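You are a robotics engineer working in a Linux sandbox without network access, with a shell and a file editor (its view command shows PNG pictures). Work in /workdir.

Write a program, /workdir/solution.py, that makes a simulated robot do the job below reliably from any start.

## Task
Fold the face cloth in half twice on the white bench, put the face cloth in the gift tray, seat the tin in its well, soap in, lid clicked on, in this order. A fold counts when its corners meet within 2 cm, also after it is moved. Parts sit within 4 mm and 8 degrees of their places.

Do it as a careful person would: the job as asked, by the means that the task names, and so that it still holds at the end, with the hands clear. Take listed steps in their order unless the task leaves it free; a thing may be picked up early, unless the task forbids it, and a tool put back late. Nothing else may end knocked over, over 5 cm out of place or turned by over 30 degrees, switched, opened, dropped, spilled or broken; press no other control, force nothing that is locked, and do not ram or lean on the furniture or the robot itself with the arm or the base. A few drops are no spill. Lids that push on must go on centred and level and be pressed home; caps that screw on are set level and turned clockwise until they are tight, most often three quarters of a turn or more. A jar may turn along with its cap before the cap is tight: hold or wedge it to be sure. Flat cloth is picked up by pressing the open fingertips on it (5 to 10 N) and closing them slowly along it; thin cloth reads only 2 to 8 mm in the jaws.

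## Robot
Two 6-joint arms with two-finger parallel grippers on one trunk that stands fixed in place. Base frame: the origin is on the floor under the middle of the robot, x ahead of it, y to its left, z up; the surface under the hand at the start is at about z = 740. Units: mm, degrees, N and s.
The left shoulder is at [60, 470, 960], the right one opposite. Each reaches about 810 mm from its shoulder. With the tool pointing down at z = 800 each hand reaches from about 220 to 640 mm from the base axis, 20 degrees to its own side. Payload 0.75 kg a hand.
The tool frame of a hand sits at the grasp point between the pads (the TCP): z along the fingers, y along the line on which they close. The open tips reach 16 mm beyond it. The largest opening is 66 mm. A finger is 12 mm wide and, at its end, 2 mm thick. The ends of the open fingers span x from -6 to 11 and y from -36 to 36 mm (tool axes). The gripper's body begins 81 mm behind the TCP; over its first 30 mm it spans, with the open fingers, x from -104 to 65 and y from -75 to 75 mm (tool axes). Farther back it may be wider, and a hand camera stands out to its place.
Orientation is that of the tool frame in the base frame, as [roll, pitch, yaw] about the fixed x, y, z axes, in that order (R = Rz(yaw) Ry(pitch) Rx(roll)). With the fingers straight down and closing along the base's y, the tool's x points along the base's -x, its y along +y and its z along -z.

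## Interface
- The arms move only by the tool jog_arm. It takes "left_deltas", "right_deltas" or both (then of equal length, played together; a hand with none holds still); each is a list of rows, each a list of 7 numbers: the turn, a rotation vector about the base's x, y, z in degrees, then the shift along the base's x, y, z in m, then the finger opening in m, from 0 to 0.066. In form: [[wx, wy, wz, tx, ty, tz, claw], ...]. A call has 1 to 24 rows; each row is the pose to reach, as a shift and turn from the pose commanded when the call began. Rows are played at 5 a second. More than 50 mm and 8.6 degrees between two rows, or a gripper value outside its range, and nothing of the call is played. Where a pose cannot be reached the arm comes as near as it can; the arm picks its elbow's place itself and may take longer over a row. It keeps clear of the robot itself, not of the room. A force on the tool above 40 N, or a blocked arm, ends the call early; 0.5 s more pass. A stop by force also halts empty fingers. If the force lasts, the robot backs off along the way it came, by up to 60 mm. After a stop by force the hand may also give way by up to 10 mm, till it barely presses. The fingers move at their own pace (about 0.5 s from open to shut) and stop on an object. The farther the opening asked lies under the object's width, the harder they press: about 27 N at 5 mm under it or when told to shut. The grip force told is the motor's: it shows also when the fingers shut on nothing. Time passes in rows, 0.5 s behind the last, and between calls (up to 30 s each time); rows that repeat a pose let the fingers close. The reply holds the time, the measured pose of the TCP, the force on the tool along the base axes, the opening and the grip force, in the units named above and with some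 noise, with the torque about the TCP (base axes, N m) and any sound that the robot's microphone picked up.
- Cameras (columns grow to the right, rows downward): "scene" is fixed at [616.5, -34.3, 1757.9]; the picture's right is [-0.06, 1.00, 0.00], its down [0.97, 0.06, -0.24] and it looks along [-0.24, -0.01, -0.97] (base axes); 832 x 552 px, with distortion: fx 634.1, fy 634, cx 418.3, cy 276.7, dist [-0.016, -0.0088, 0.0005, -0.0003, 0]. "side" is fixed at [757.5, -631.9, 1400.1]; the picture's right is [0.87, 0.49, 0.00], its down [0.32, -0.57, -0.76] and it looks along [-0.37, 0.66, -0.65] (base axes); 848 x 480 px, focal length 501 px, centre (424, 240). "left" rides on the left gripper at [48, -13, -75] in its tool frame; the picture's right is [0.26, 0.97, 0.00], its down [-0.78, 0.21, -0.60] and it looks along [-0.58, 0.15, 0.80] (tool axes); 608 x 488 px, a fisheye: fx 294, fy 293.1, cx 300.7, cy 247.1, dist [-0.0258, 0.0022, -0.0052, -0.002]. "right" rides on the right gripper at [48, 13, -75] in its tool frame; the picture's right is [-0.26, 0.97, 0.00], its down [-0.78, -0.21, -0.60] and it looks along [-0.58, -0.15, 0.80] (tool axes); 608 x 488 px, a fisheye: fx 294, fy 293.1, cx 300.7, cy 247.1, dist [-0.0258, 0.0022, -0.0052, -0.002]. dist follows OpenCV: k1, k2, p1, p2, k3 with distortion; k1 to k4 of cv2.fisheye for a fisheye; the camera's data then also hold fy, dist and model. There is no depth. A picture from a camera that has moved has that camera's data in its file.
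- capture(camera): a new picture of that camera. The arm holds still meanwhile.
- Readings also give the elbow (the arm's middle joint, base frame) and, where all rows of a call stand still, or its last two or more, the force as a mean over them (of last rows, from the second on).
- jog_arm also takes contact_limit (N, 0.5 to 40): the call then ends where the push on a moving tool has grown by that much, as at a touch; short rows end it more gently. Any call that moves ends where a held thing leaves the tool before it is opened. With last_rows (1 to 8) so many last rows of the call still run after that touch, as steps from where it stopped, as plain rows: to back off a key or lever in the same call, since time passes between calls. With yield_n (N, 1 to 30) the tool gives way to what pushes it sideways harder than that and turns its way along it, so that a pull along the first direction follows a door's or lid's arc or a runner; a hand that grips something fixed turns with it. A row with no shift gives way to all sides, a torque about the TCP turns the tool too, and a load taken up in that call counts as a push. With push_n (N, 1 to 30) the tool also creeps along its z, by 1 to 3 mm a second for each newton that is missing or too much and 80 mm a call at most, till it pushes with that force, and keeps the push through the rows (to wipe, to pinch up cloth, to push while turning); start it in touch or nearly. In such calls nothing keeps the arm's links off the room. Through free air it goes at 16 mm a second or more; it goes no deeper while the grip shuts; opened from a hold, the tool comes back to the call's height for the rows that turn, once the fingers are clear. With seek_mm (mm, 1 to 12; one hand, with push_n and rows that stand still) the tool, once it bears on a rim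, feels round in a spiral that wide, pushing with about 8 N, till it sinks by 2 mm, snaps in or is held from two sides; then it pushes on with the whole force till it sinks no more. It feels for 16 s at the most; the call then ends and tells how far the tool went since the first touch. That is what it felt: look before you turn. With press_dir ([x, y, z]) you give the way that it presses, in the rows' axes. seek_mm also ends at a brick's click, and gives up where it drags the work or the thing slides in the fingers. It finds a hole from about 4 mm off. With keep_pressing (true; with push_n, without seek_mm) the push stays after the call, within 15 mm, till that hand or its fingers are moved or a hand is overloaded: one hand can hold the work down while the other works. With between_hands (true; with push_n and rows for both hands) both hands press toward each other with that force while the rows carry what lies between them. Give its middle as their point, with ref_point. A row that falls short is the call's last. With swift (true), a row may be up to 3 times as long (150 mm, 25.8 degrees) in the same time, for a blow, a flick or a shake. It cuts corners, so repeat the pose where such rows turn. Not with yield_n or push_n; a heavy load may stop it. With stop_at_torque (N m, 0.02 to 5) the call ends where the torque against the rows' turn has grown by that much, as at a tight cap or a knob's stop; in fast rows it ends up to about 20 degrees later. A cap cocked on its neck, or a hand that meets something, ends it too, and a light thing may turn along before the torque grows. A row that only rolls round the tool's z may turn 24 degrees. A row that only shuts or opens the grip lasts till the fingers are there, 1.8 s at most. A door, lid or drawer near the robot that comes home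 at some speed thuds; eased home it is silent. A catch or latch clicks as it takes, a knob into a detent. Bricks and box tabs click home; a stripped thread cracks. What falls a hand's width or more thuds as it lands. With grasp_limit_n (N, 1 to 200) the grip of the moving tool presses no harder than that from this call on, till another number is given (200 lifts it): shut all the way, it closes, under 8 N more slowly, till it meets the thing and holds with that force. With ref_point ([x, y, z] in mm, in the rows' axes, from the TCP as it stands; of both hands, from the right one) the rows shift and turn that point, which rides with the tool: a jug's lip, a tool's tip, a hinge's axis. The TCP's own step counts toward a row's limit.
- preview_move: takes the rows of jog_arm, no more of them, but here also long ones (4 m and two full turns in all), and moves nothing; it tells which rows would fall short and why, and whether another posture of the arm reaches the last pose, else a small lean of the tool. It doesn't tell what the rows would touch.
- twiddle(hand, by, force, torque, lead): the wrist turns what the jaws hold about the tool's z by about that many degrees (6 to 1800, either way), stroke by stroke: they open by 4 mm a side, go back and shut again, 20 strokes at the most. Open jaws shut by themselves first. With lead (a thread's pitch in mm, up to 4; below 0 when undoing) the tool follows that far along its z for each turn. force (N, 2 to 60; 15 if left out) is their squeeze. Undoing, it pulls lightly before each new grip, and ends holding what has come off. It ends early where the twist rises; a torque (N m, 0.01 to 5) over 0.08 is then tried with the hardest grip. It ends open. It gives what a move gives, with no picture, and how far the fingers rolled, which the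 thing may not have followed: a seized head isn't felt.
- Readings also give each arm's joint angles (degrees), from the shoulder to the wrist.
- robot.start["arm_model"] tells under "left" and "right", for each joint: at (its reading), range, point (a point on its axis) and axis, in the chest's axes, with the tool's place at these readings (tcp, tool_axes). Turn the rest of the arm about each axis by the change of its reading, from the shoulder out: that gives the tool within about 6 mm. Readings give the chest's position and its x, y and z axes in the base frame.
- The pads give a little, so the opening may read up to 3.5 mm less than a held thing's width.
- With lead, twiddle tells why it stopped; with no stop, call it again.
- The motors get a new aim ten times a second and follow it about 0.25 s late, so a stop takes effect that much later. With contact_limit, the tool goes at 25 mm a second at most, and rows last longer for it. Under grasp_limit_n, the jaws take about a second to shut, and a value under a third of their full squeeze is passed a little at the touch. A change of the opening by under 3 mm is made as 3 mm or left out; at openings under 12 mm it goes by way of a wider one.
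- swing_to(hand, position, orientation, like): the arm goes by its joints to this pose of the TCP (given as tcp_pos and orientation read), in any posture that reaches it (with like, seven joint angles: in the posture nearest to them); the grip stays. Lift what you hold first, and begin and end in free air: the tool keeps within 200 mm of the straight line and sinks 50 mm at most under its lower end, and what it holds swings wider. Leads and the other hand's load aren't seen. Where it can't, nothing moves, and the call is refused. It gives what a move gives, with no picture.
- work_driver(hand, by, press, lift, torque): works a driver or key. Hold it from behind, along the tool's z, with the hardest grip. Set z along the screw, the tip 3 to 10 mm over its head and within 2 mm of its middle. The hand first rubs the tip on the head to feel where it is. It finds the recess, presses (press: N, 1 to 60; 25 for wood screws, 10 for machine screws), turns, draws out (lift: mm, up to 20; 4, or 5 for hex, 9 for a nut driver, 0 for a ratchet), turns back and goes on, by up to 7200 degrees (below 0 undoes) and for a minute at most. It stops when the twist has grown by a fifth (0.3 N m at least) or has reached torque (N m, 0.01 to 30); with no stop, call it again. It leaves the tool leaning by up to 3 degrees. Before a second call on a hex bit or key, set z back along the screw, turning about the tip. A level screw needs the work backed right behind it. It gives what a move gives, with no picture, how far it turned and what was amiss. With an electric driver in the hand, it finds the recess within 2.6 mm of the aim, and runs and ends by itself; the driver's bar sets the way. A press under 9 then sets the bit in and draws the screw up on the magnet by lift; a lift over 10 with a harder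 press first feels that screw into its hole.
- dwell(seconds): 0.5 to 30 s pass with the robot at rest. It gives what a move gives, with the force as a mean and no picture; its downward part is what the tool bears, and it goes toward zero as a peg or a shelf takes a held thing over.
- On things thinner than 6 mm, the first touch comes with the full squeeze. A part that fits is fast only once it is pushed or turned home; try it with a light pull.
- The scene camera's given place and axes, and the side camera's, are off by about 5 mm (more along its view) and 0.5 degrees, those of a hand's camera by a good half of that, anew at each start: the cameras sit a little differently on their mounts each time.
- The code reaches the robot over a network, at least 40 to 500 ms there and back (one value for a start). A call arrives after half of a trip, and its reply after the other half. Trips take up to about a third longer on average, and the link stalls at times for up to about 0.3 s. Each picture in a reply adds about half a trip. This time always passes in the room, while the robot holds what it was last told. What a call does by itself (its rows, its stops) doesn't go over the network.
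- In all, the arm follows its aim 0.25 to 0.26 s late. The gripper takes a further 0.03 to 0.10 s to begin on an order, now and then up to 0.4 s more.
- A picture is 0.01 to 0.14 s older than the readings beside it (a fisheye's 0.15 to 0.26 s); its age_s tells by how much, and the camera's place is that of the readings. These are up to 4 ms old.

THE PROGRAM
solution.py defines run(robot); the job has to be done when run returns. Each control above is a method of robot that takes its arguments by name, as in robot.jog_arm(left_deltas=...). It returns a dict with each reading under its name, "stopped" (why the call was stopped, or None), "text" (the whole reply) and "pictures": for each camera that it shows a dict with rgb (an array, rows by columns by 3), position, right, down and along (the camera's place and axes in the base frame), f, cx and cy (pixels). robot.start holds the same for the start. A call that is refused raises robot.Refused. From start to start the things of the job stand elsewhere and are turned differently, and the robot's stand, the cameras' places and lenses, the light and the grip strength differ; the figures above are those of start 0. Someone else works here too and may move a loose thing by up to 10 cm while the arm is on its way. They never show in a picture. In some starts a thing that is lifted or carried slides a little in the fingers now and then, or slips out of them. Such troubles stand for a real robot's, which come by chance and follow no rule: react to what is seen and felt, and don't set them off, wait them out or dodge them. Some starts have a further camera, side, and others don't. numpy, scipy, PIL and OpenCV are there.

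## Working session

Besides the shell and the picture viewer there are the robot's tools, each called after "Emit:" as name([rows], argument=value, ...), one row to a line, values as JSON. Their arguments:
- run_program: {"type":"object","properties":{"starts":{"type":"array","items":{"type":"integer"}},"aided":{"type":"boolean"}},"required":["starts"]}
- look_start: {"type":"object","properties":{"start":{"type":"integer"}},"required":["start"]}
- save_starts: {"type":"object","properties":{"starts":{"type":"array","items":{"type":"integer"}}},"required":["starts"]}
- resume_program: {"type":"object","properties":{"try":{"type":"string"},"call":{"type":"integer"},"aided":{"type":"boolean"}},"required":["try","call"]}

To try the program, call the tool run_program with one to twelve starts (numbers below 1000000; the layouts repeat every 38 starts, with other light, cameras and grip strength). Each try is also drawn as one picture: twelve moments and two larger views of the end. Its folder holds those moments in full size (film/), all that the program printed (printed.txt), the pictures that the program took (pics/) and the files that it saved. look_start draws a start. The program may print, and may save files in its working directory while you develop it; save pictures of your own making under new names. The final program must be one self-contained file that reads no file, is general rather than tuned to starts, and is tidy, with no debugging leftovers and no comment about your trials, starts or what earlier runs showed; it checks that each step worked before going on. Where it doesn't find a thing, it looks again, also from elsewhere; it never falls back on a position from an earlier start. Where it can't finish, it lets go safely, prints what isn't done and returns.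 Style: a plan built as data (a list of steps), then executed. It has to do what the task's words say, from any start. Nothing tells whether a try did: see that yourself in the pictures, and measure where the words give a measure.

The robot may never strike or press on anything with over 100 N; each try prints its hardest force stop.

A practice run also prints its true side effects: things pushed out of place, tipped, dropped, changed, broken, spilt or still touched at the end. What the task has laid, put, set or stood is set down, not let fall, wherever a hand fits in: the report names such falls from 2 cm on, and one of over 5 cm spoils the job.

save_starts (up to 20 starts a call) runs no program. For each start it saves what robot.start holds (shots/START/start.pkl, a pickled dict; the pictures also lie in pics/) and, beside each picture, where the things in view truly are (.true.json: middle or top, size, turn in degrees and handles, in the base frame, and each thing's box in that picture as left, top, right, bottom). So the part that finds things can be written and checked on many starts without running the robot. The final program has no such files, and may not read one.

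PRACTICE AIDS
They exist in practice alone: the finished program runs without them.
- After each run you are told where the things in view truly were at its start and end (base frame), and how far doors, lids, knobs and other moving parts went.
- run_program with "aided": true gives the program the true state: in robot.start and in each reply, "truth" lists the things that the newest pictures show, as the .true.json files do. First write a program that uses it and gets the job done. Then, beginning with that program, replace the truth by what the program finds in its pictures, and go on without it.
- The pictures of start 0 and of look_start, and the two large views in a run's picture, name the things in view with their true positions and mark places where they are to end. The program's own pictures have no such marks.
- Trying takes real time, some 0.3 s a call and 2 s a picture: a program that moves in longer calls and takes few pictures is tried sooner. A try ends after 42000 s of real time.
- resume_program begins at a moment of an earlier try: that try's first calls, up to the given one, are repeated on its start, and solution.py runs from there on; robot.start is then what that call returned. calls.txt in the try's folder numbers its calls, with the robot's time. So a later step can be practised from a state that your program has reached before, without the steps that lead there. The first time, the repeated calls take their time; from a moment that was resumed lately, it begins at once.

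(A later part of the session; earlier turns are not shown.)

```bash
cd /workdir; cat src/c_parts.py src/h_pack.py; cat dev/x9.py
```

```text
# ---------------------------------------------------------------- the round parts

def drum_outline(eye, radius, height, rounding, channel, sign):
    """The silhouette of an upright drum with rounded edges whose top centre is the origin."""
    ring = circle(radius - rounding, 0, channel, sign)
    out, sight = unit(ring.points), unit(eye - ring.points + UP * height / 2)
    facing = (out * sight).sum(1, keepdims=True)
    normals = unit(out * np.abs(sight[:, 2:]) - UP * facing)
    points = ring.points - UP * np.where(facing > 0, height - rounding, rounding) + rounding * normals
    edges = [ring._replace(points=points)]
    if np.hypot(*eye[:2]) > 1.5 * radius:
        for side in (-1, 1):
            foot = radius * heading(azimuth_of(eye) + side * np.degrees(np.arccos(radius / np.hypot(*eye[:2]))))
            edges.append(line(*[foot - UP * rounding, foot - UP * (height - rounding)][::-side], 5, channel, sign))
    return edges


def tin_edges(eye):
    return [circle(TIN_BORE, 0, "shade", 1, count=72)] + drum_outline(eye, TIN.radius, TIN.height, 0.3, "tone", 0)


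def rim_edges(_eye):
    """The tin in its well mirrors the wood, so only its rim shows."""
    return [circle(TIN_BORE, 0, "shade", 1, count=90), circle(TIN.radius, 0, "brown", 1, count=90)]


def well_edges(_eye):
    return [circle(WELL_RADIUS, 0, count=90)]


def soap_edges(eye):
    return drum_outline(eye, SOAP.radius, SOAP.height, 3.0, "gold", -1)


def lid_edges(eye):
    ring = [circle(LID_RING[0], 0, "gold", 1), circle(LID_RING[1], 0, "gold", -1)]
    return ring + drum_outline(eye, LID.radius, LID.height, 0.5, "tone", 0)


def band(cell, inner, outer):
    """A kernel that averages over a ring, and the outward direction in each of its cells."""
    x, y = np.meshgrid(*[np.arange(-int(40 / cell), int(40 / cell) + 1) * cell] * 2)
    ring = ((np.hypot(x, y) >= inner) & (np.hypot(x, y) <= outer)).astype(np.float32)
    return ring / ring.sum(), np.arctan2(y, x).astype(np.float32)


def ring_mean(image, cell, inner, outer):
    return cv2.filter2D(image.astype(np.float32), -1, band(cell, inner, outer)[0])


def soap_evidence(view, chart):
    gold = np.clip((view.at(view.yellow * view.clear, chart.points) - 0.19) / 0.07, 0, 1)
    return ring_mean(gold, chart.cell, 0, 18) - ring_mean(gold, chart.cell, 28, 36)


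def lid_evidence(view, chart):
    yellow = view.at(view.yellow * view.clear, chart.points)
    ridge = cv2.morphologyEx(yellow, cv2.MORPH_TOPHAT, np.ones((int(10 / chart.cell) | 1,) * 2))
    gold = np.clip(ridge / 0.05 - 0.2, 0, 1)
    not_metal = ring_mean(yellow > 0.22, chart.cell, 0, 13) + ring_mean(view.at(view.light, chart.points) < 0.4, chart.cell, 0, 22)
    return 1.3 * (ring_mean(gold, chart.cell, 18, 22) - ring_mean(gold, chart.cell, 0, 14) - not_metal
                  - 0.5 * ring_mean(gold, chart.cell, 25, 27))


def tin_evidence(view, chart):
    shade, clear = view.at(view.shade, chart.points), cv2.erode(view.at(view.clear, chart.points), np.ones((5, 5)))
    slope_y, slope_x = np.gradient(cv2.GaussianBlur(shade, (0, 0), 0.8), chart.cell)
    size = (slope_x ** 2 + slope_y ** 2 + 0.006 ** 2) / np.maximum(clear, 1e-6)
    kernel, outward = band(chart.cell, TIN.radius - 3, TIN.radius + 1)
    round_edge = (cv2.filter2D(((slope_x ** 2 - slope_y ** 2) / size).astype(np.float32), -1, kernel * np.cos(2 * outward))
                  + cv2.filter2D((2 * slope_x * slope_y / size).astype(np.float32), -1, kernel * np.sin(2 * outward)))
    not_metal = (view.at(view.yellow, chart.points) > 0.08) | (view.at(view.teal, chart.points) > 0.2) | (shade < 0.55)
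    return 1.3 * round_edge - 2 * ring_mean(not_metal, chart.cell, 0, 22)


# A part's frame lies at the middle of its top. The fingertips take it at depth below that, and tilt is what is
# allowed for in pictures. It goes into or onto a mouth that lies this high above the bench and has these edges.
Part = namedtuple("Part", "name radius height depth squeeze tilt evidence edges mouth mouth_edges")
TIN = Part("tin", 26.0, 28.0, 12.0, 14.0, 7.0, tin_evidence, tin_edges, BLOCK_HEIGHT, well_edges)
SOAP = Part("soap", 22.0, 24.0, 9.0, 12.0, 0.01, soap_evidence, soap_edges, TIN_TOP, rim_edges)
LID = Part("lid", 28.0, 13.0, 9.5, 18.0, 7.0, lid_evidence, lid_edges, TIN_TOP, rim_edges)


def spots(view, part, chart, most=3, apart=12):
    """The likeliest places of a part's top, best first."""
    evidence, found = part.evidence(view, chart), []
    while len(found) < most:
        _, peak, _, cell = cv2.minMaxLoc(evidence)
        if peak < 0.25:
            break
        found.append(chart.world(cell))
        cv2.circle(evidence, cell, int(apart / chart.cell), 0, -1)
    return found


def fit_part(view, part, guess, doubt=1.0):
    step, spread = np.zeros(6), doubt * np.array([3, 3, 2.5, part.tilt, part.tilt, 0.01])
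    for _ in range(2):
        step = scan_shape(view, part.edges, guess, spread, step)
    return fit_shape([view], part.edges, guess, spread, (3, 2, 2), start=step)


def find_part(view, part, near, radius):
    """The best fit of a part that stands about upright within radius of a point, or None."""
    fits = [fit_part(view, part, frame(spot)) for spot in spots(view, part, Chart.around(near, radius + 40, 1.0))]
    fit = max((each for each in fits if each.seen > 0.6), key=lambda each: each.support, default=None)
    return fit if fit and fit.support > 0.5 else None


def tilt_of(pose):
    return float(np.degrees(np.arccos(np.clip(pose[2, 2], -1, 1))))


# ---------------------------------------------------------------- packing the tin

CARRY_HEIGHT = 46.0   # of a part's foot above the bench


def righting(pose):
    """The least turn that stands the pose's z axis upright."""
    return turn(unit(np.cross(pose[:3, 2], UP) + 1e-12) * tilt_of(pose))


def lean_of(pose):
    return 180 - tilt_of(pose)


def facing(pose):
    return azimuth_of(pose[:3, 1]) - 90


def hull_of(part, pose):
    ring = circle(part.radius + 1.5, 1.0, count=12).points
    return place(pose, np.vstack([ring, ring - UP * (part.height + 2)]))


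def well_point(job, height):
    return level(place(job.tray, (WELL_X, 0, 0)), BENCH + height)


def well_azimuth(job):
    """The way the left hand faces at the well."""
    square = azimuth_of(job.tray[:3, 0]) + 90
    return square + np.clip(wrapped(job.rig.left.toward(well_point(job, 0)) - square), -45, 45)


def grasp_pose(part, pose, azimuth, lean):
    return frame(pose[:3, 3], righting(pose).T) @ tool_pose(-UP * part.depth, azimuth, lean, point=FINGERTIPS)


def holding(held, top, azimuth):
    """The tool pose that has the held part upright with its top at this point."""
    rotation = righting(held)
    rotation = turn(UP * (azimuth - facing(rotation))) @ rotation
    return frame(top - rotation @ held[:3, 3], rotation)


def best_azimuth(job, part, pose, lean, obstacles):
    """The way to face a part that suits the arm's joints and leaves the fingers room."""
    arm = job.rig.left

    def merit(swing):
        grasp = grasp_pose(part, pose, arm.toward(pose[:3, 3]) + swing, lean)
        fingers = place(grasp, [(5, side * 37, z) for side in (-1, 1) for z in (16, 0)])
        room = np.linalg.norm(obstacles[:, None, :2] - fingers[:, :2], axis=2).min()
        return min(arm.margin([moved(grasp, UP * 90), grasp]), 18) + 2 * min(room, 14) - abs(swing) / 15

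    return arm.toward(pose[:3, 3]) + max(range(-100, 101, 20), key=merit)


def update_tray(job, scene):
    fit = find_tray(scene, [15, 15, 0.5, 0.1, 0.1, 5], azimuth_of(job.tray[:3, 0]))
    if fit:
        job.tray = frame(level(fit.pose[:3, 3], BENCH), turn(UP * azimuth_of(fit.pose[:3, 0])))


def spot_part(job, part):
    """Finds a part from afar and makes sure of it from above. Returns its pose and the hand's azimuth and lean for it."""
    rig, arm = job.rig, job.rig.left
    job.park()
    scene = rig.look("scene")
    update_tray(job, scene)
    lean = 3 + arm.least_lean(lambda lean: [tool_pose(well_point(job, height), well_azimuth(job), lean, point=FINGERTIPS)
                                            for height in (15, 90)], 15)
    places = {each.name: spots(scene, each, Chart(BENCH + each.height + 3, 2.0), 4, 40) for each in (TIN, SOAP, LID)}
    note("spots", places[part.name])
    walls = place(job.tray, np.vstack([edge.points for edge in tray_edges(UP)[5:]]))
    for spot in places[part.name]:
        others = [circle(26, 0).points + found[0] for found in places.values() if found and np.linalg.norm(found[0] - spot) > 40]
        obstacles = np.vstack([walls] + others)
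        above = moved(grasp_pose(part, frame(spot), best_azimuth(job, part, frame(spot), lean, obstacles), lean), UP * 85)
        if arm.margin([above]) < -20:
            continue
        rig.follow({"left": [above]}, step=44, opening=OPEN, hold=2)
        fit = find_part(rig.look("left"), part, spot, 60)
        probe(job, "spot", (part.name, fit))
        if fit:
            return fit.pose, best_azimuth(job, part, fit.pose, lean, obstacles), lean
    raise Trouble("the %s was not found" % part.name)


def fetch(job, part):
    """Picks a part up with the lean that the hand needs at the well. Returns its pose in the tool frame."""
    rig, arm = job.rig, job.rig.left
    pose, azimuth, lean = spot_part(job, part)
    rig.follow({"left": [moved(grasp_pose(part, pose, azimuth, lean), UP * 65)]})
    for _ in range(3):
        rig.settle("left", moved(grasp_pose(part, pose, azimuth, lean), pose[:3, 2] * (part.depth + 9)), within=1.5, tries=3)
        fit = fit_part(rig.look("left"), part, pose, 0.7)
        probe(job, "hover", (part.name, fit))
        if fit.support < 0.5:
            raise Trouble("the %s has moved" % part.name)
        pose, before = fit.pose, pose
        if np.linalg.norm(pose[:3, 3] - before[:3, 3]) < 2.5:
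            break
    rig.follow({"left": [grasp_pose(part, pose, azimuth, lean)]}, step=6, hold=1)
    rig.grip(["left"], 0, grasp_limit_n=part.squeeze)
    probe(job, "gripped", (part.name, Fit(pose, 1, 1)))
    if not holds(arm, part):
        rig.grip(["left"], OPEN)
        raise Trouble("the %s was missed" % part.name)
    return inverse(arm.pose) @ pose


def holds(arm, part):
    return abs(arm.width + 1 - 2 * part.radius) < 5


def in_hand(job, view, part, held):
    """Where the part now sits in the fingers. The view is masked where the part covers it."""
    arm = job.rig.left
    for doubt in (0.6, 1.8):
        fit = fit_part(view, part, arm.pose @ held, doubt)
        probe(job, "held", (part.name, fit))
        if fit.support > 0.6 and holds(arm, part):
            view.hide(hull_of(part, fit.pose))
            return inverse(arm.pose) @ fit.pose
    raise Trouble("the %s has slipped" % part.name)


def sight_mouth(job, view, part):
    """The middle of the mouth that the part goes to, from a close view, or None if the tray is not where it was."""
    tray = fit_tray([view], job.tray, [4, 4, 1.5, 0.5, 0.5, 1.5], well_point(job, BLOCK_HEIGHT))
    mouth = fit_shape([view], part.mouth_edges, tray.pose @ frame((WELL_X, 0, part.mouth)), [0.7, 0.7, 0.3, 0.01, 0.01, 0.01], (5, 3, 2))
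    probe(job, "well", (tray, mouth))
    if tray.support < 0.6 or mouth.support < 0.5:
        return None
    job.tray = frame(level(tray.pose[:3, 3], BENCH), turn(UP * azimuth_of(tray.pose[:3, 0])))
    return mouth.pose[:3, 3]


def bring_to_well(job, part, held):
    """Carries the part round the cloth and centres it just above the mouth. Returns the hold and the mouth's middle."""
    rig, arm = job.rig, job.rig.left
    height = BENCH + CARRY_HEIGHT + part.height
    rig.follow({"left": [holding(held, level(place(arm.pose, held[:3, 3]), height), facing(arm.pose))]}, step=14)
    for attempt in range(3):
        beside = holding(held, level(place(job.tray, (WELL_X - 20, -TRAY_HALF[1] - 40, 0)), height), well_azimuth(job))
        if attempt:
            rig.follow({"left": [beside]}, step=26, hold=1)
            update_tray(job, rig.look("scene"))
        above = holding(held, well_point(job, max(part.mouth + 24, CARRY_HEIGHT) + part.height), well_azimuth(job))
        if not arm.reaches(above, -6):
            raise Trouble("the well is out of reach with this hold")
        rig.follow({"left": [beside, above]}, step=26, hold=2)
        view = rig.look("left")
        held = in_hand(job, view, part, held)
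        mouth = sight_mouth(job, view, part)
        for _ in range(3):
            if mouth is None:
                break
            rig.settle("left", holding(held, mouth + UP * (part.height + 5), well_azimuth(job)), within=0.9)
            view = rig.look("left")
            held = in_hand(job, view, part, held)
            tray = fit_shape([view], tray_edges, job.tray, [2, 2, 1.5, 0.5, 0.5, 0.5], (8, 5, 3, 2), mouth)
            foot = arm.pose @ held @ frame(-UP * part.height)
            note("miss", foot[:3, 3] - mouth, tilt_of(foot), "tray", tray.support, place(tray.pose, (WELL_X, 0, part.mouth)) - mouth)
            if tray.support < 0.55 or np.linalg.norm(place(tray.pose, (WELL_X, 0, part.mouth)) - mouth) > 3.5:
                rig.follow({"left": [above]}, step=14)
                break
            if np.hypot(*(foot[:2, 3] - mouth[:2])) < 1.3 and tilt_of(foot) < 2.5:
                return held, mouth
    raise Trouble("the %s could not be centred" % part.name)


def lower(job, held, part, point):
    """Takes the held part's foot straight down to a point, and returns by how much it stays above that."""
    rig, arm = job.rig, job.rig.left
    rig.follow({"left": [holding(held, point + UP * part.height, facing(arm.pose))]}, step=3, hold=2)
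    return place(arm.pose @ held, -UP * part.height)[2] - point[2]


def let_go(job, part):
    rig, arm = job.rig, job.rig.left
    rig.grip(["left"], min(2 * part.radius + 7, OPEN), 3)
    probe(job, "opened", (part.name, None))
    rig.follow({"left": [moved(arm.pose, UP * 22)]}, step=7)


def view_well(job):
    arm = job.rig.left
    job.rig.follow({"left": [reaching(arm, well_point(job, 80), well_azimuth(job), 20)]}, opening=OPEN, hold=2)
    return job.rig.look("left")


def seated(job, part):
    view = view_well(job)
    fit = find_part(view, part, well_point(job, 33), 20) if part is not SOAP else None
    if fit:
        view.hide(hull_of(part, fit.pose))
    tray = fit_tray([view], job.tray, [4, 4, 1.5, 0.5, 0.5, 1.5], well_point(job, BLOCK_HEIGHT))
    probe(job, "seated", (part.name, fit, tray))
    if fit:
        pose = inverse(tray.pose) @ fit.pose
        print(part.name, np.round(pose[:3, 3] - (WELL_X, 0, 33), 1), round(tilt_of(pose), 1), end=" ")
        return fit.pose


def press(job, force, rows, opening=0.0):
    """Pushes down with the left hand. Its wrist gives outward under load, so the push is aimed inward."""
    arm = job.rig.left
    slant = np.radians(75 - np.linalg.norm((arm.tips - arm.shoulder)[:2]) / 15)
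    direction = -UP * np.cos(slant) - heading(arm.toward(arm.tips)) * np.sin(slant)
    return job.rig.grip(["left"], opening, rows, push_n=float(max(force * np.cos(slant), 1)), press_dir=direction.tolist())


def seat_tin(job):
    rig, arm = job.rig, job.rig.left
    held, mouth = bring_to_well(job, TIN, fetch(job, TIN))
    short = lower(job, held, TIN, mouth - UP * (BLOCK_HEIGHT - TRAY_FLOOR + 1))
    probe(job, "lowered", ("tin", Fit(arm.pose @ held, 1, 1)))
    print("short %.1f" % short, end=" ")
    if short > 3.5:
        note(rig.grip(["left"], 0, 6, push_n=8, press_dir=[0, 0, -1], seek_mm=4)["stopped"])
        probe(job, "pushed", ("tin", Fit(arm.pose @ held, 1, 1)))
    let_go(job, TIN)
    seated(job, TIN)


def add_soap(job):
    arm = job.rig.left
    held, mouth = bring_to_well(job, SOAP, fetch(job, SOAP))
    short = lower(job, held, SOAP, mouth - UP * (arm.tips[2] - place(arm.pose @ held, -UP * SOAP.height)[2] - 3.5))
    print("short %.1f" % short, end=" ")
    probe(job, "lowered", ("soap", Fit(arm.pose @ held, 1, 1)))
    let_go(job, SOAP)
    seated(job, SOAP)


def close_tin(job):
    rig, arm = job.rig, job.rig.left
    held, mouth = bring_to_well(job, LID, fetch(job, LID))
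    short = lower(job, held, LID, mouth - UP * 6)
    print("short %.1f" % short, end=" ")
    in_hand(job, rig.look("left"), LID, held)
    let_go(job, LID)
    lid = seated(job, LID)
    for force in (16, 28):
        touch = reaching(arm, lid[:3, 3] + UP * 5, well_azimuth(job), 12)
        rig.grip(["left"], 0)
        rig.settle("left", touch, within=1.5)
        rig.follow({"left": [moved(touch, -UP * 6)]}, step=2)
        reply = press(job, force, 14)
        note([line for line in reply["text"].split("\n") if not line.startswith(("left", "right", "chest"))], [k for k in reply if not k.startswith(("left", "right", "chest"))])
        probe(job, "pressed", ("lid", None))
        press(job, 1, 8)
        rig.follow({"left": [moved(arm.pose, UP * 25)]}, step=7)
        lid = seated(job, LID)
NAMES={'tin':'soap tin','soap':'round soap','lid':'soap tin lid'}
def probe(job,tag,data=None):
    rig=job.rig; arm=rig.left
    SPY.extra.setdefault('probe',[]).append((tag,len(SPY.log),arm.pose,arm.width,[tuple(d) if isinstance(d,Fit) else d for d in data],dict(SPY.truth)))
    t=SPY.truth['gift tray']; T=SPY.W@frame(level(t['centre'],740),turn(UP*t['yaw']))
    if tag=='well':
        f,c=data; note('## well',place(f.pose,(112,0,15))-place(T,(112,0,15)),'sup %.2f seen %.2f | %.2f %.2f'%(f.support,f.seen,c.support,c.seen),c.pose[:3,3]-place(f.pose,(112,0,15))); return
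    name,f=data[:2]; t=SPY.truth[NAMES[name]]; h={'tin':28,'soap':24,'lid':13}[name]; c=place(SPY.W,t['centre'])
    note('##',tag,name,'true',c,'tilt',t['tilt'],'in tray',place(inverse(T),c+UP*h/2),'tips-top',arm.tips-c-UP*h/2,'q',arm.joints.round(),
         *(['fit-true',place(f.pose,(0,0,-h/2))-c,'tilt %.1f sup %.2f seen %.2f'%(tilt_of(f.pose),f.support,f.seen)] if f else ['nofit']))
def experiment(job):
    calibrate_left(job); t=SPY.truth['gift tray']; SPY.W=frame(job.tray[:3,3]-level(t['centre'],740))
    for step in (seat_tin,add_soap,close_tin):
        for k in range(2):
            try: step(job); break
            except Trouble as e:
                print(e); note('!!',e); job.rig.grip(['left'],min(OPEN,job.rig.left.width+6))
    job.park(); job.rig.look('scene')
```

```bash
cd /workdir; cat dev/t28.py; cat dev/m8.py; cat dev/pm.py; ls runs
```

```text
from ld import *
load(globals())
I=lambda a:' '.join('%3d'%round(x) for x in np.ravel(a))
rows=[]
for run in sorted(glob.glob('runs/%s_*'%sys.argv[1])):
  R=Replay(run[5:]); pr=R.d['extra'].get('probe',[]); rot=turn(UP*(azimuth_of(R.d['tray'][:3,0])+90))
  idx=[i for i,p in enumerate(pr) if p[0]=='fold2']
  for cyc,i in enumerate(idx):
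    g={p[0]:p for p in pr[i:i+6]}
    if 'carried' not in g: continue
    r0=rot if cyc else turn(UP*azimuth_of(g['fold2'][5][3]-g['fold2'][5][0]))
    a=g['fold2'][2]@r0; b=pr[i+6][2]@rot; d=(b-b[2])-(a-a[2]); tp=g['pinch3'][3]['left']@r0
    rows.append((g['fold2'][7]['variant'],cyc,'%2s'%run.split('start')[1],I((a[3]-tp)[:2]),I((a[2]-tp)[:2]),'%4.1f %4.1f %4.1f'%tuple(g[t][4]['left'] for t in('pinch3','over3','down3')),'%2d'%(g['down3'][3]['left'][2]-745),I(d[3,:2]),I(d[0,:2]),I(d[1,:2]),I(b[2,2]-745)))
print('v cyc st|c3-tip|c2-tip|w|z|d c3|d c0|d c1 (rel c2)|z c2')
for r in sorted(rows): print(*r,sep='|')
import sys,json,traceback; sys.path.insert(0,'/workdir/dev'); from mock import *
import os; os.chdir('/tmp')
G={}; exec(open('/workdir/solution.py').read(),G); globals().update({k:v for k,v in G.items() if k[0]!='_'})
G['probe']=G['note']=lambda *a,**k:None
def rect(c,w,h,az=0):
    P=[c+heading(az)*a*w/2+heading(az+90)*b*h/2 for a,b in((-1,1),(-1,-1),(1,-1),(1,1),(-1,1))]
    return np.vstack([np.linspace(p,q,int(np.linalg.norm(q-p)),endpoint=False) for p,q in zip(P,P[1:])])
for n in map(int,sys.argv[1:]) if sys.argv[1:] else range(38):
    m=Mock(G,n); job=Job(m)
    try:
        job.park(); job.scene=job.rig.look('scene'); job.tray=find_tray(job.scene,[15,15,8,.5,.5,5]).pose
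        T=json.load(open('/workdir/shots/%d/pics/000_scene.true.json'%n))['things']
        pts=np.vstack([np.array(t['centre'])-[0,30,0] for t in T if 'centre' in t and t['name'] in('soap tin','soap tin lid','round soap')]+[np.array(t['centre'])-[0,135,0] for t in T if 'centre' in t and t['name']=='tin board']+[place(job.tray,(151,-111,0))])
        G['clutter']=lambda v:pts
        C=np.array([t for t in T if t['name']=='face cloth'][0]['own_corners'],float); o0=rect(C.mean(0),303,303,(azimuth_of(C[1]-C[0])+45)%90-45)
        e,r=bench_edges(job.scene,o0); ll=max(min(20,pts[:,1].min()-30),r+320); far=max(e+190,460)
        o1=rect(np.array([far-76,ll-151,743]),152,302); o2=rect(np.array([far-76,ll-76,743]),152,152)
        G['cloth_outline']=lambda v,h=3:o1; G['cloth_end']=lambda *a:0
        for f,o in((fold_away,o0),(fold_across,o1),(lambda j:[(P.update(press3=5,cx=40,cy=48,az=0,late=0,keep=0),P.update(VARIANTS[v]),pleat(j,False)) for v in range(6)],o2),(lambda j:[(P.update(press3=5,cx=40,cy=48,az=0,late=0,keep=0),P.update(VARIANTS[v]),pleat(j,True)) for v in range(6)],rect(place(job.tray,(COMPARTMENT_X,0,10)),152,152,azimuth_of(job.tray[:3,0])+90))):
            job.survey_cloth=lambda h=3,o=o:(job.park(),o)[1]; f(job)
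        print('%d:%d,%d'%(n,e,ll),m.worst[:1] or '',end=' ')
    except Exception: print('\n',n,[l.strip()[17:60] for l in traceback.format_exc().split("\n") if "line" in l][1:3],traceback.format_exc().split('\n')[-2])
# pm.py cols width run:tag[:cam] ...   montage of the pictures taken at probes
from ld import *
import cv2
ims=[]
for a in sys.argv[3:]:
    run,tag,*cam=a.split(':'); R=Replay(run); pr=R.d['extra']['probe']
    for t in tag.split(','):
      for p in pr:
        if p[0]!=t: continue
        n=p[1]; got=[]
        while n>0 and R.log[n-1][0]=='capture': got.insert(0,n); n-=1
        for n in got:
            c=R.log[n-1][1]['camera']
            if cam and c not in cam[0].split(','): continue
            im=R.rgb(n,c)
            if c in('scene','side'):
                G={}; load(G,'ab'); pic=R.reply(n)['pictures'][c]; v=G['View'](pic,G['stated_pose'](pic)); q=v.project(p[2].mean(0)).astype(int); r=110 if c=='side' else 130
                im=np.pad(im,((r,r),(r,r),(0,0)))[q[1]+r//5:q[1]+2*r-r//5,q[0]:q[0]+2*r]; im=cv2.resize(im,(608,488),interpolation=cv2.INTER_CUBIC)
            else: im=cv2.resize(im[20:380,80:528],(608,488))
            im=np.clip(255*(im/255.)**.8,0,255).astype(np.uint8)
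            cv2.putText(im,'%s %s %s'%(run.split('start')[1],t,c),(5,22),0,.8,(255,0,0),2); ims.append(im)
grid(ims,int(sys.argv[1]),int(sys.argv[2]))
003_start0
004_start0
004_start11
004_start4
005_start0
005_start21
005_start37
006_start0
006_start11
006_start2
006_start3
006_start4
006_start5
007_start0
007_start14
007_start21
007_start3
007_start31
007_start36
007_start37
007_start5
007_start8
007_start9
008_start0
008_start21
008_start37
009_start0
009_start15
009_start17
009_start2
009_start21
009_start31
009_start5
009_start9
010_start0
010_start15
010_start17
010_start2
010_start21
010_start31
010_start5
010_start9
011_start0
011_start15
011_start17
011_start2
011_start21
011_start31
011_start5
011_start9
012_start0
012_start15
012_start17
012_start2
012_start21
012_start37
012_start5
012_start9
013_start0
013_start15
013_start17
013_start2
013_start21
013_start37
013_start5
013_start9
014_start0
014_start12
014_start13
014_start2
014_start21
014_start26
014_start31
014_start9
015_start0
015_start12
015_start13
015_start15
015_start17
015_start2
015_start21
015_start26
015_start31
015_start33
015_start5
015_start9
016_start0
016_start12
016_start13
016_start15
016_start17
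016_start2
016_start21
016_start26
016_start31
016_start33
016_start5
016_start9
017_start0
017_start12
017_start13
017_start15
017_start17
017_start2
017_start21
017_start26
017_start31
017_start33
017_start5
017_start9
018_start0
018_start20
018_start37
018_start9
019_start0
019_start20
019_start30
019_start5
020_start13
020_start14
020_start8
021_start0
021_start14
021_start20
021_start37
021_start8
021_start9
```

```bash
cd /workdir; python3 dev/t28.py 017; python3 dev/pm.py 4 400 017_start0:pinch3,down3 017_start2:pinch3,down3; ls runs/017_start0 runs/017_start0/film; cat dev/ld.py dev/mock.py
```

```text
v cyc st|c3-tip|c2-tip|w|z|d c3|d c0|d c1 (rel c2)|z c2
0|0| 0| 48  30| 44  38|16.4 14.8 14.6|18|-13   8| -2   2| -3   3| 49
0|0|15| 43  41| 45  44|18.2 17.2 17.1|19|-31  -9| -2  -4| -2  -6| 40
0|1| 5|-33  31| 42  41|24.0 22.5 22.5|20|-13 -36| -5 -61| -2  -8| 19
0|1|33| 24  35| 41  31|33.1 19.4 19.4|17| -2 -13| -2  -5| -3  -1| 20
0|2| 9| -4  36| -4  65|19.4 18.6 18.4|17|-15   4| -5  -6| -2   6| 10
0|2|26| -2  22| 19  56|18.6 17.8 17.8|20|-34   7|  1  -4|  0   0| 14
1|0| 2| 48  37| 45  36|15.0 14.5 14.5|18|-14   0| -3  14| -3  11| 53
1|0|26| 41  41| 35  41|16.2 15.9 15.7|19| -5  -7|  1  -6| -1   1| 19
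1|1|13| 37  22| 40  35|18.1 17.3 17.3|15| -5  -4| -3  -4| -7  -5| 39
1|1|21| 25  37| 31  31|15.4 14.6 14.6|17|-27 -21|  0 -11| -1  -4| 20
1|2|12| 23  45| 37  42|18.2 17.5 17.1|17|  1  -5| -1  -9|  3  -3| 19
1|2|31|  8  15| 18  32|16.9 16.2 16.2|13|-13  14| -8   7| -3   0| 25
2|0| 9| 37  46| 37  47|15.7 14.7 14.6|18|-12  -5|  6  -4|  3   0| 23
2|0|31| 53  33| 46  47|16.9 16.2 16.2|19|-10   0| -3   3| -5   1| 33
2|1| 0| 31  40| 40  41|16.9 15.6 15.6|15| -7  -5| -8   6|-14   5| 31
2|1|17| 15  52| 22  45|40.8 16.2 16.2|17| -1  -5|  3  -8|  3  -4| 20
2|2| 5|-64  23| 23  69|24.5 23.0 23.0|17|-14  31|-17  23| -8   1| 20
2|2|33|  8  49| 27  58|22.8 21.4 21.3|17|  0   6|  0   3| -3   2| 18
3|0|12| 31  43| 28  42|17.5 16.3 16.0|16|-11  -6|  1  -1|  1   2| 21
3|0|33| 27  48| 30  43|16.4 15.7 15.6|21|-15  -1|  3  -2|  1  -3| 37
3|1| 2| 26  24| 37  23|20.5 19.8 19.8|18| -5 -22| -9  -3| -6  -7| 53
3|1|15| -1  32| 32  44|17.1 16.2 16.2|17|  4 -24| -4   4|-14   3| 49
3|2|13|  3  27| 12  44|20.2 19.4 19.2|14|-12  16|-14  13|-10  13| 36
3|2|21| -4  21| 28  36|17.8 16.9 16.9|21|  3 -30|  2 -26| -4  -5| 39
4|0| 5| 46  41| 43  39|26.5 15.8 15.2|18|-77 -12|-16   4| -7   0|  8
4|0|17| 45  46| 42  41|16.5 14.7 14.7|17|-10   2|-17   3| -8   0| 21
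4|0|21| 48  38| 45  36|17.6 15.3 15.5|18| -8   4|-13   5| -4   1| 22
4|1| 9| 32  17| 43  23|15.7 14.2 14.2|16| 12 -23|  3 -11| -7 -10| 18
4|1|26| 47  21| 46  27|16.2 14.9 14.6|19|-22 -28| -3  -2| -1  -6| 20
4|2| 0| 31  18| 47  24|21.8 19.0 18.7|17| 19 -20|  6  -7|  5  -9| 23
4|2|17| 27  40| 35  38|15.0 13.8 13.5|17|  2  -2| -2   5| -3   5| 14
5|0|13| 42  49| 39  49|26.7 16.4 16.2|18| -6 -13|  1  -2|  0  -2| 47
5|1|12| 32  44| 40  47|19.0 17.9 17.9|18| -7   7| -2  -4| -9   1| 21
5|1|31| 30  32| 33  46|18.7 17.6 17.6|16| -7  -3| -6   2|-11   3| 35
5|2| 2| 19  18| 35  38|20.5 19.8 19.8|15| -1   5| -3  -1| -4   2| 51
5|2|15|  1  15| 30  52|20.9 19.9 19.7|16|-10  -5|-10   4| -8  11| 27
runs/017_start0:
calls.txt
film
film.png
log.pkl
out.txt
pics
printed.txt
solution.py

runs/017_start0/film:
00_0s.png
01_15s.png
02_29s.png
03_41s.png
04_66s.png
05_80s.png
06_98s.png
07_123s.png
08_144s.png
09_171s.png
10_209s.png
11_227s.png
import glob,pickle,json,sys,time
import numpy as np
np.set_printoptions(precision=2,suppress=True,linewidth=200)
def load(g,parts='a-y'):
    for f in sorted(glob.glob('/workdir/src/[%s]_*.py'%parts)): exec(compile(open(f).read(),f,'exec'),g)
def start(i): return pickle.load(open(f'/workdir/shots/{i}/start.pkl','rb'))
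def truth(i):
    out={}
    for c in('scene','left','right','side'):
        for t in json.load(open(f'/workdir/shots/{i}/pics/000_{c}.true.json'))['things']:
            if 'centre' in t or t['name']=='white bench': out.setdefault(t['name'],t)
    return out
def grid(ims,cols,w,name='a'):
    import cv2
    ims=[cv2.resize(np.ascontiguousarray(i),(w,int(i.shape[0]*w/i.shape[1])),interpolation=cv2.INTER_AREA if w<i.shape[1] else cv2.INTER_CUBIC) for i in ims]; rows=[]
    for k in range(0,len(ims),cols):
        r=ims[k:k+cols]; h=max(i.shape[0] for i in r)
        rows.append(np.hstack([np.pad(i,((0,h-i.shape[0]),(0,0),(0,0))) for i in r]+[np.zeros((h,w,3),np.uint8)]*(cols-len(r))))
    cv2.imwrite(f'/workdir/dev/img/{name}.png',np.vstack(rows)[:,:,::-1])
def draw(v,sets,scale=1,crop=None,mask=True):
    import cv2
    im=v.rgb.copy()
    if mask: im[v.clear==0]=im[v.clear==0]*0.6+[70,0,70]
    im=cv2.resize(im.astype(np.uint8),None,fx=scale,fy=scale,interpolation=cv2.INTER_CUBIC)
    for P,col in sets:
        for p in v.project(P).reshape(-1,3-1): cv2.circle(im,(int(round((p[0]+.5)*scale-.5)),int(round((p[1]+.5)*scale-.5))),1,col,-1)
    if crop is not None:
        c=v.project(crop[0])*scale; r=crop[1]*scale; im=np.pad(im,((r,r),(r,r),(0,0))); im=im[int(c[1]):int(c[1])+2*r,int(c[0]):int(c[0])+2*r]
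    return im
class Replay:
    class Refused(Exception): pass
    def __init__(s,run):
        import cv2,re
        s.dir='/workdir/runs/'+run; s.d=pickle.load(open(s.dir+'/log.pkl','rb')); s.log=s.d['log']; s.n=0
        s.start=s.d.get('start') or start(int(re.search(r'start(\d+)',run).group(1)))
        for c,p in s.start['pictures'].items():
            if 'rgb' not in p: p['rgb']=s.rgb(0,c)
    def rgb(s,n,c):
        import cv2
        fs=[f for f in sorted(glob.glob(s.dir+'/pics/*.png')) if '/000_' not in f]
        f=fs[s.captures().index(n)] if n else f'{s.dir}/pics/000_{c}.png'; assert c in f.split('/')[-1]
        return cv2.imread(f)[:,:,::-1].copy()
    def reply(s,n):
        r=dict(s.log[n-1][2]); r['pictures']={c:{**p,'rgb':s.rgb(n,c)} for c,p in r.get('pictures',{}).items()}; return r
    def __getattr__(s,name):
        def call(**k):
            s.n+=1; assert s.log[s.n-1][0]==name,(s.n,name,s.log[s.n-1][0]); return s.reply(s.n)
        return call
    def truth(s,n):
        out={}
        for r in [s.start]+[e[2] for e in s.log[:n]]:
            tr=r.get('truth')
            if isinstance(tr,dict): tr=tr['things']
            for t in tr or []:
                if 'centre' in t or t['name']=='white bench': out[t['name']]=t
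        return out
    def captures(s,cam=None): return [i+1 for i,e in enumerate(s.log) if e[0]=='capture' and cam in (None,e[1]['camera'])]
    def view(s,G,n):
        """calibrated view of call n, and the rig at that time"""
        rig=G['Rig'](s); rig.fixed=s.d['fixed']
        for h,a in rig.arms.items(): a.offsets,a.shift,a.mount=s.d['cal'][h]
        for e in s.log[:n][::-1]:
            if 'time' in e[2]:
                for a in rig.arms.values(): a.read(e[2])
                break
        s.n=n-1; return rig.look(s.log[n-1][1]['camera']),rig
def scatter(x,y,c=None,title='',w=300,h=240,lines=False):
    import cv2
    im=np.full((h,w,3),255,np.uint8); x,y=np.asarray(x,float),np.asarray(y,float)
    lo=np.array([x.min(),y.min()]); hi=np.array([x.max(),y.max()]); sp=np.maximum(hi-lo,1e-6)
    f=lambda a,b:(int(10+(a-lo[0])/sp[0]*(w-20)),int(h-22-(b-lo[1])/sp[1]*(h-44)))
    cv2.line(im,f(lo[0],0),f(hi[0],0),(200,200,200)); cv2.line(im,f(0,lo[1]),f(0,hi[1]),(200,200,200))
    for i in range(len(x)):
        u=0 if c is None else float(np.clip(c[i],-1,1)); cv2.circle(im,f(x[i],y[i]),2,(int(120+135*u),int(120-120*abs(u)),int(120-135*u)) if abs(u)<.88 else ((255,0,0) if u>0 else (0,0,255)),-1)
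    cv2.putText(im,'%s y %.2f..%.2f'%(title,lo[1],hi[1]),(4,13),0,.42,(0,0,0)); cv2.putText(im,'x %.2f..%.2f'%(lo[0],hi[0]),(4,h-5),0,.42,(0,0,0)); cv2.rectangle(im,(0,0),(w-1,h-1),(0,0,0)); return im
"""Kinematic stand-in: follows commands exactly; pictures are those of the start."""
import pickle, numpy as np, copy
class Refused(Exception): pass
class Mock:
    Refused=Refused
    def __init__(s,G,n):
        s.G=G; s.start=pickle.load(open('/workdir/shots/%d/start.pkl'%n,'rb')); s.arms={h:G['Arm'](h,s.start) for h in G['HANDS']}
        s.state=dict(s.start); s.time=0; s.worst=[]; s.calls=0
    def jog_arm(s,**k):
        G=s.G; s.calls+=1
        for h,a in s.arms.items():
            rows=k.get(h+'_deltas')
            if rows is None: continue
            assert 1<=len(rows)<=24
            p0=a.forward(a.joints)[0]; last=p0
            for r in rows:
                p=G['nudged'](p0,np.r_[np.array(r[3:6])*1000,r[:3]]); g=G['step_between'](last,p); last=p
                if np.linalg.norm(g[:3])>50 or np.linalg.norm(g[3:])>8.6 or not 0<=r[6]<=0.066: raise Refused('row too long')
                a.joints=a.backward(p,a.joints); e=np.linalg.norm(G['step_between'](a.forward(a.joints)[0],p))
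                out=np.maximum(a.limits[:,0]-a.joints,a.joints-a.limits[:,1])
                if e>1 or out.max()>-2 or abs(a.joints[4])<14: s.worst.append((s.calls,h,round(e),int(out.argmax()),round(out.max()),round(a.joints[4]),p[:3,3].round().tolist()))
            p=a.forward(a.joints)[0]; R=p[:3,:3]; q=np.zeros(7); q[a.moving]=a.joints
            s.state.update({h+'_joint angles':q,h+'_tcp_pos':p[:3,3],h+'_grip_width':max(rows[-1][6]*1000,5),h+'_force':[0,0,10.],
              h+'_orientation':np.degrees([np.arctan2(R[2,1],R[2,2]),-np.arcsin(R[2,0]),np.arctan2(R[1,0],R[0,0])])})
            n=len(rows)
        s.time+=n/5+.5; return {**s.state,'time':s.time,'stopped':None,'pictures':{},'text':''}
    def capture(s,camera):
        G=s.G; pic=dict(s.start['pictures'][camera])
        if camera in s.arms:
            a=s.arms[camera]; p=a.forward(a.joints)[0]@a.stated_mount; pic.update(position=p[:3,3],right=p[:3,0],down=p[:3,1],along=p[:3,2])
        return {'pictures':{camera:pic},'stopped':None}
```

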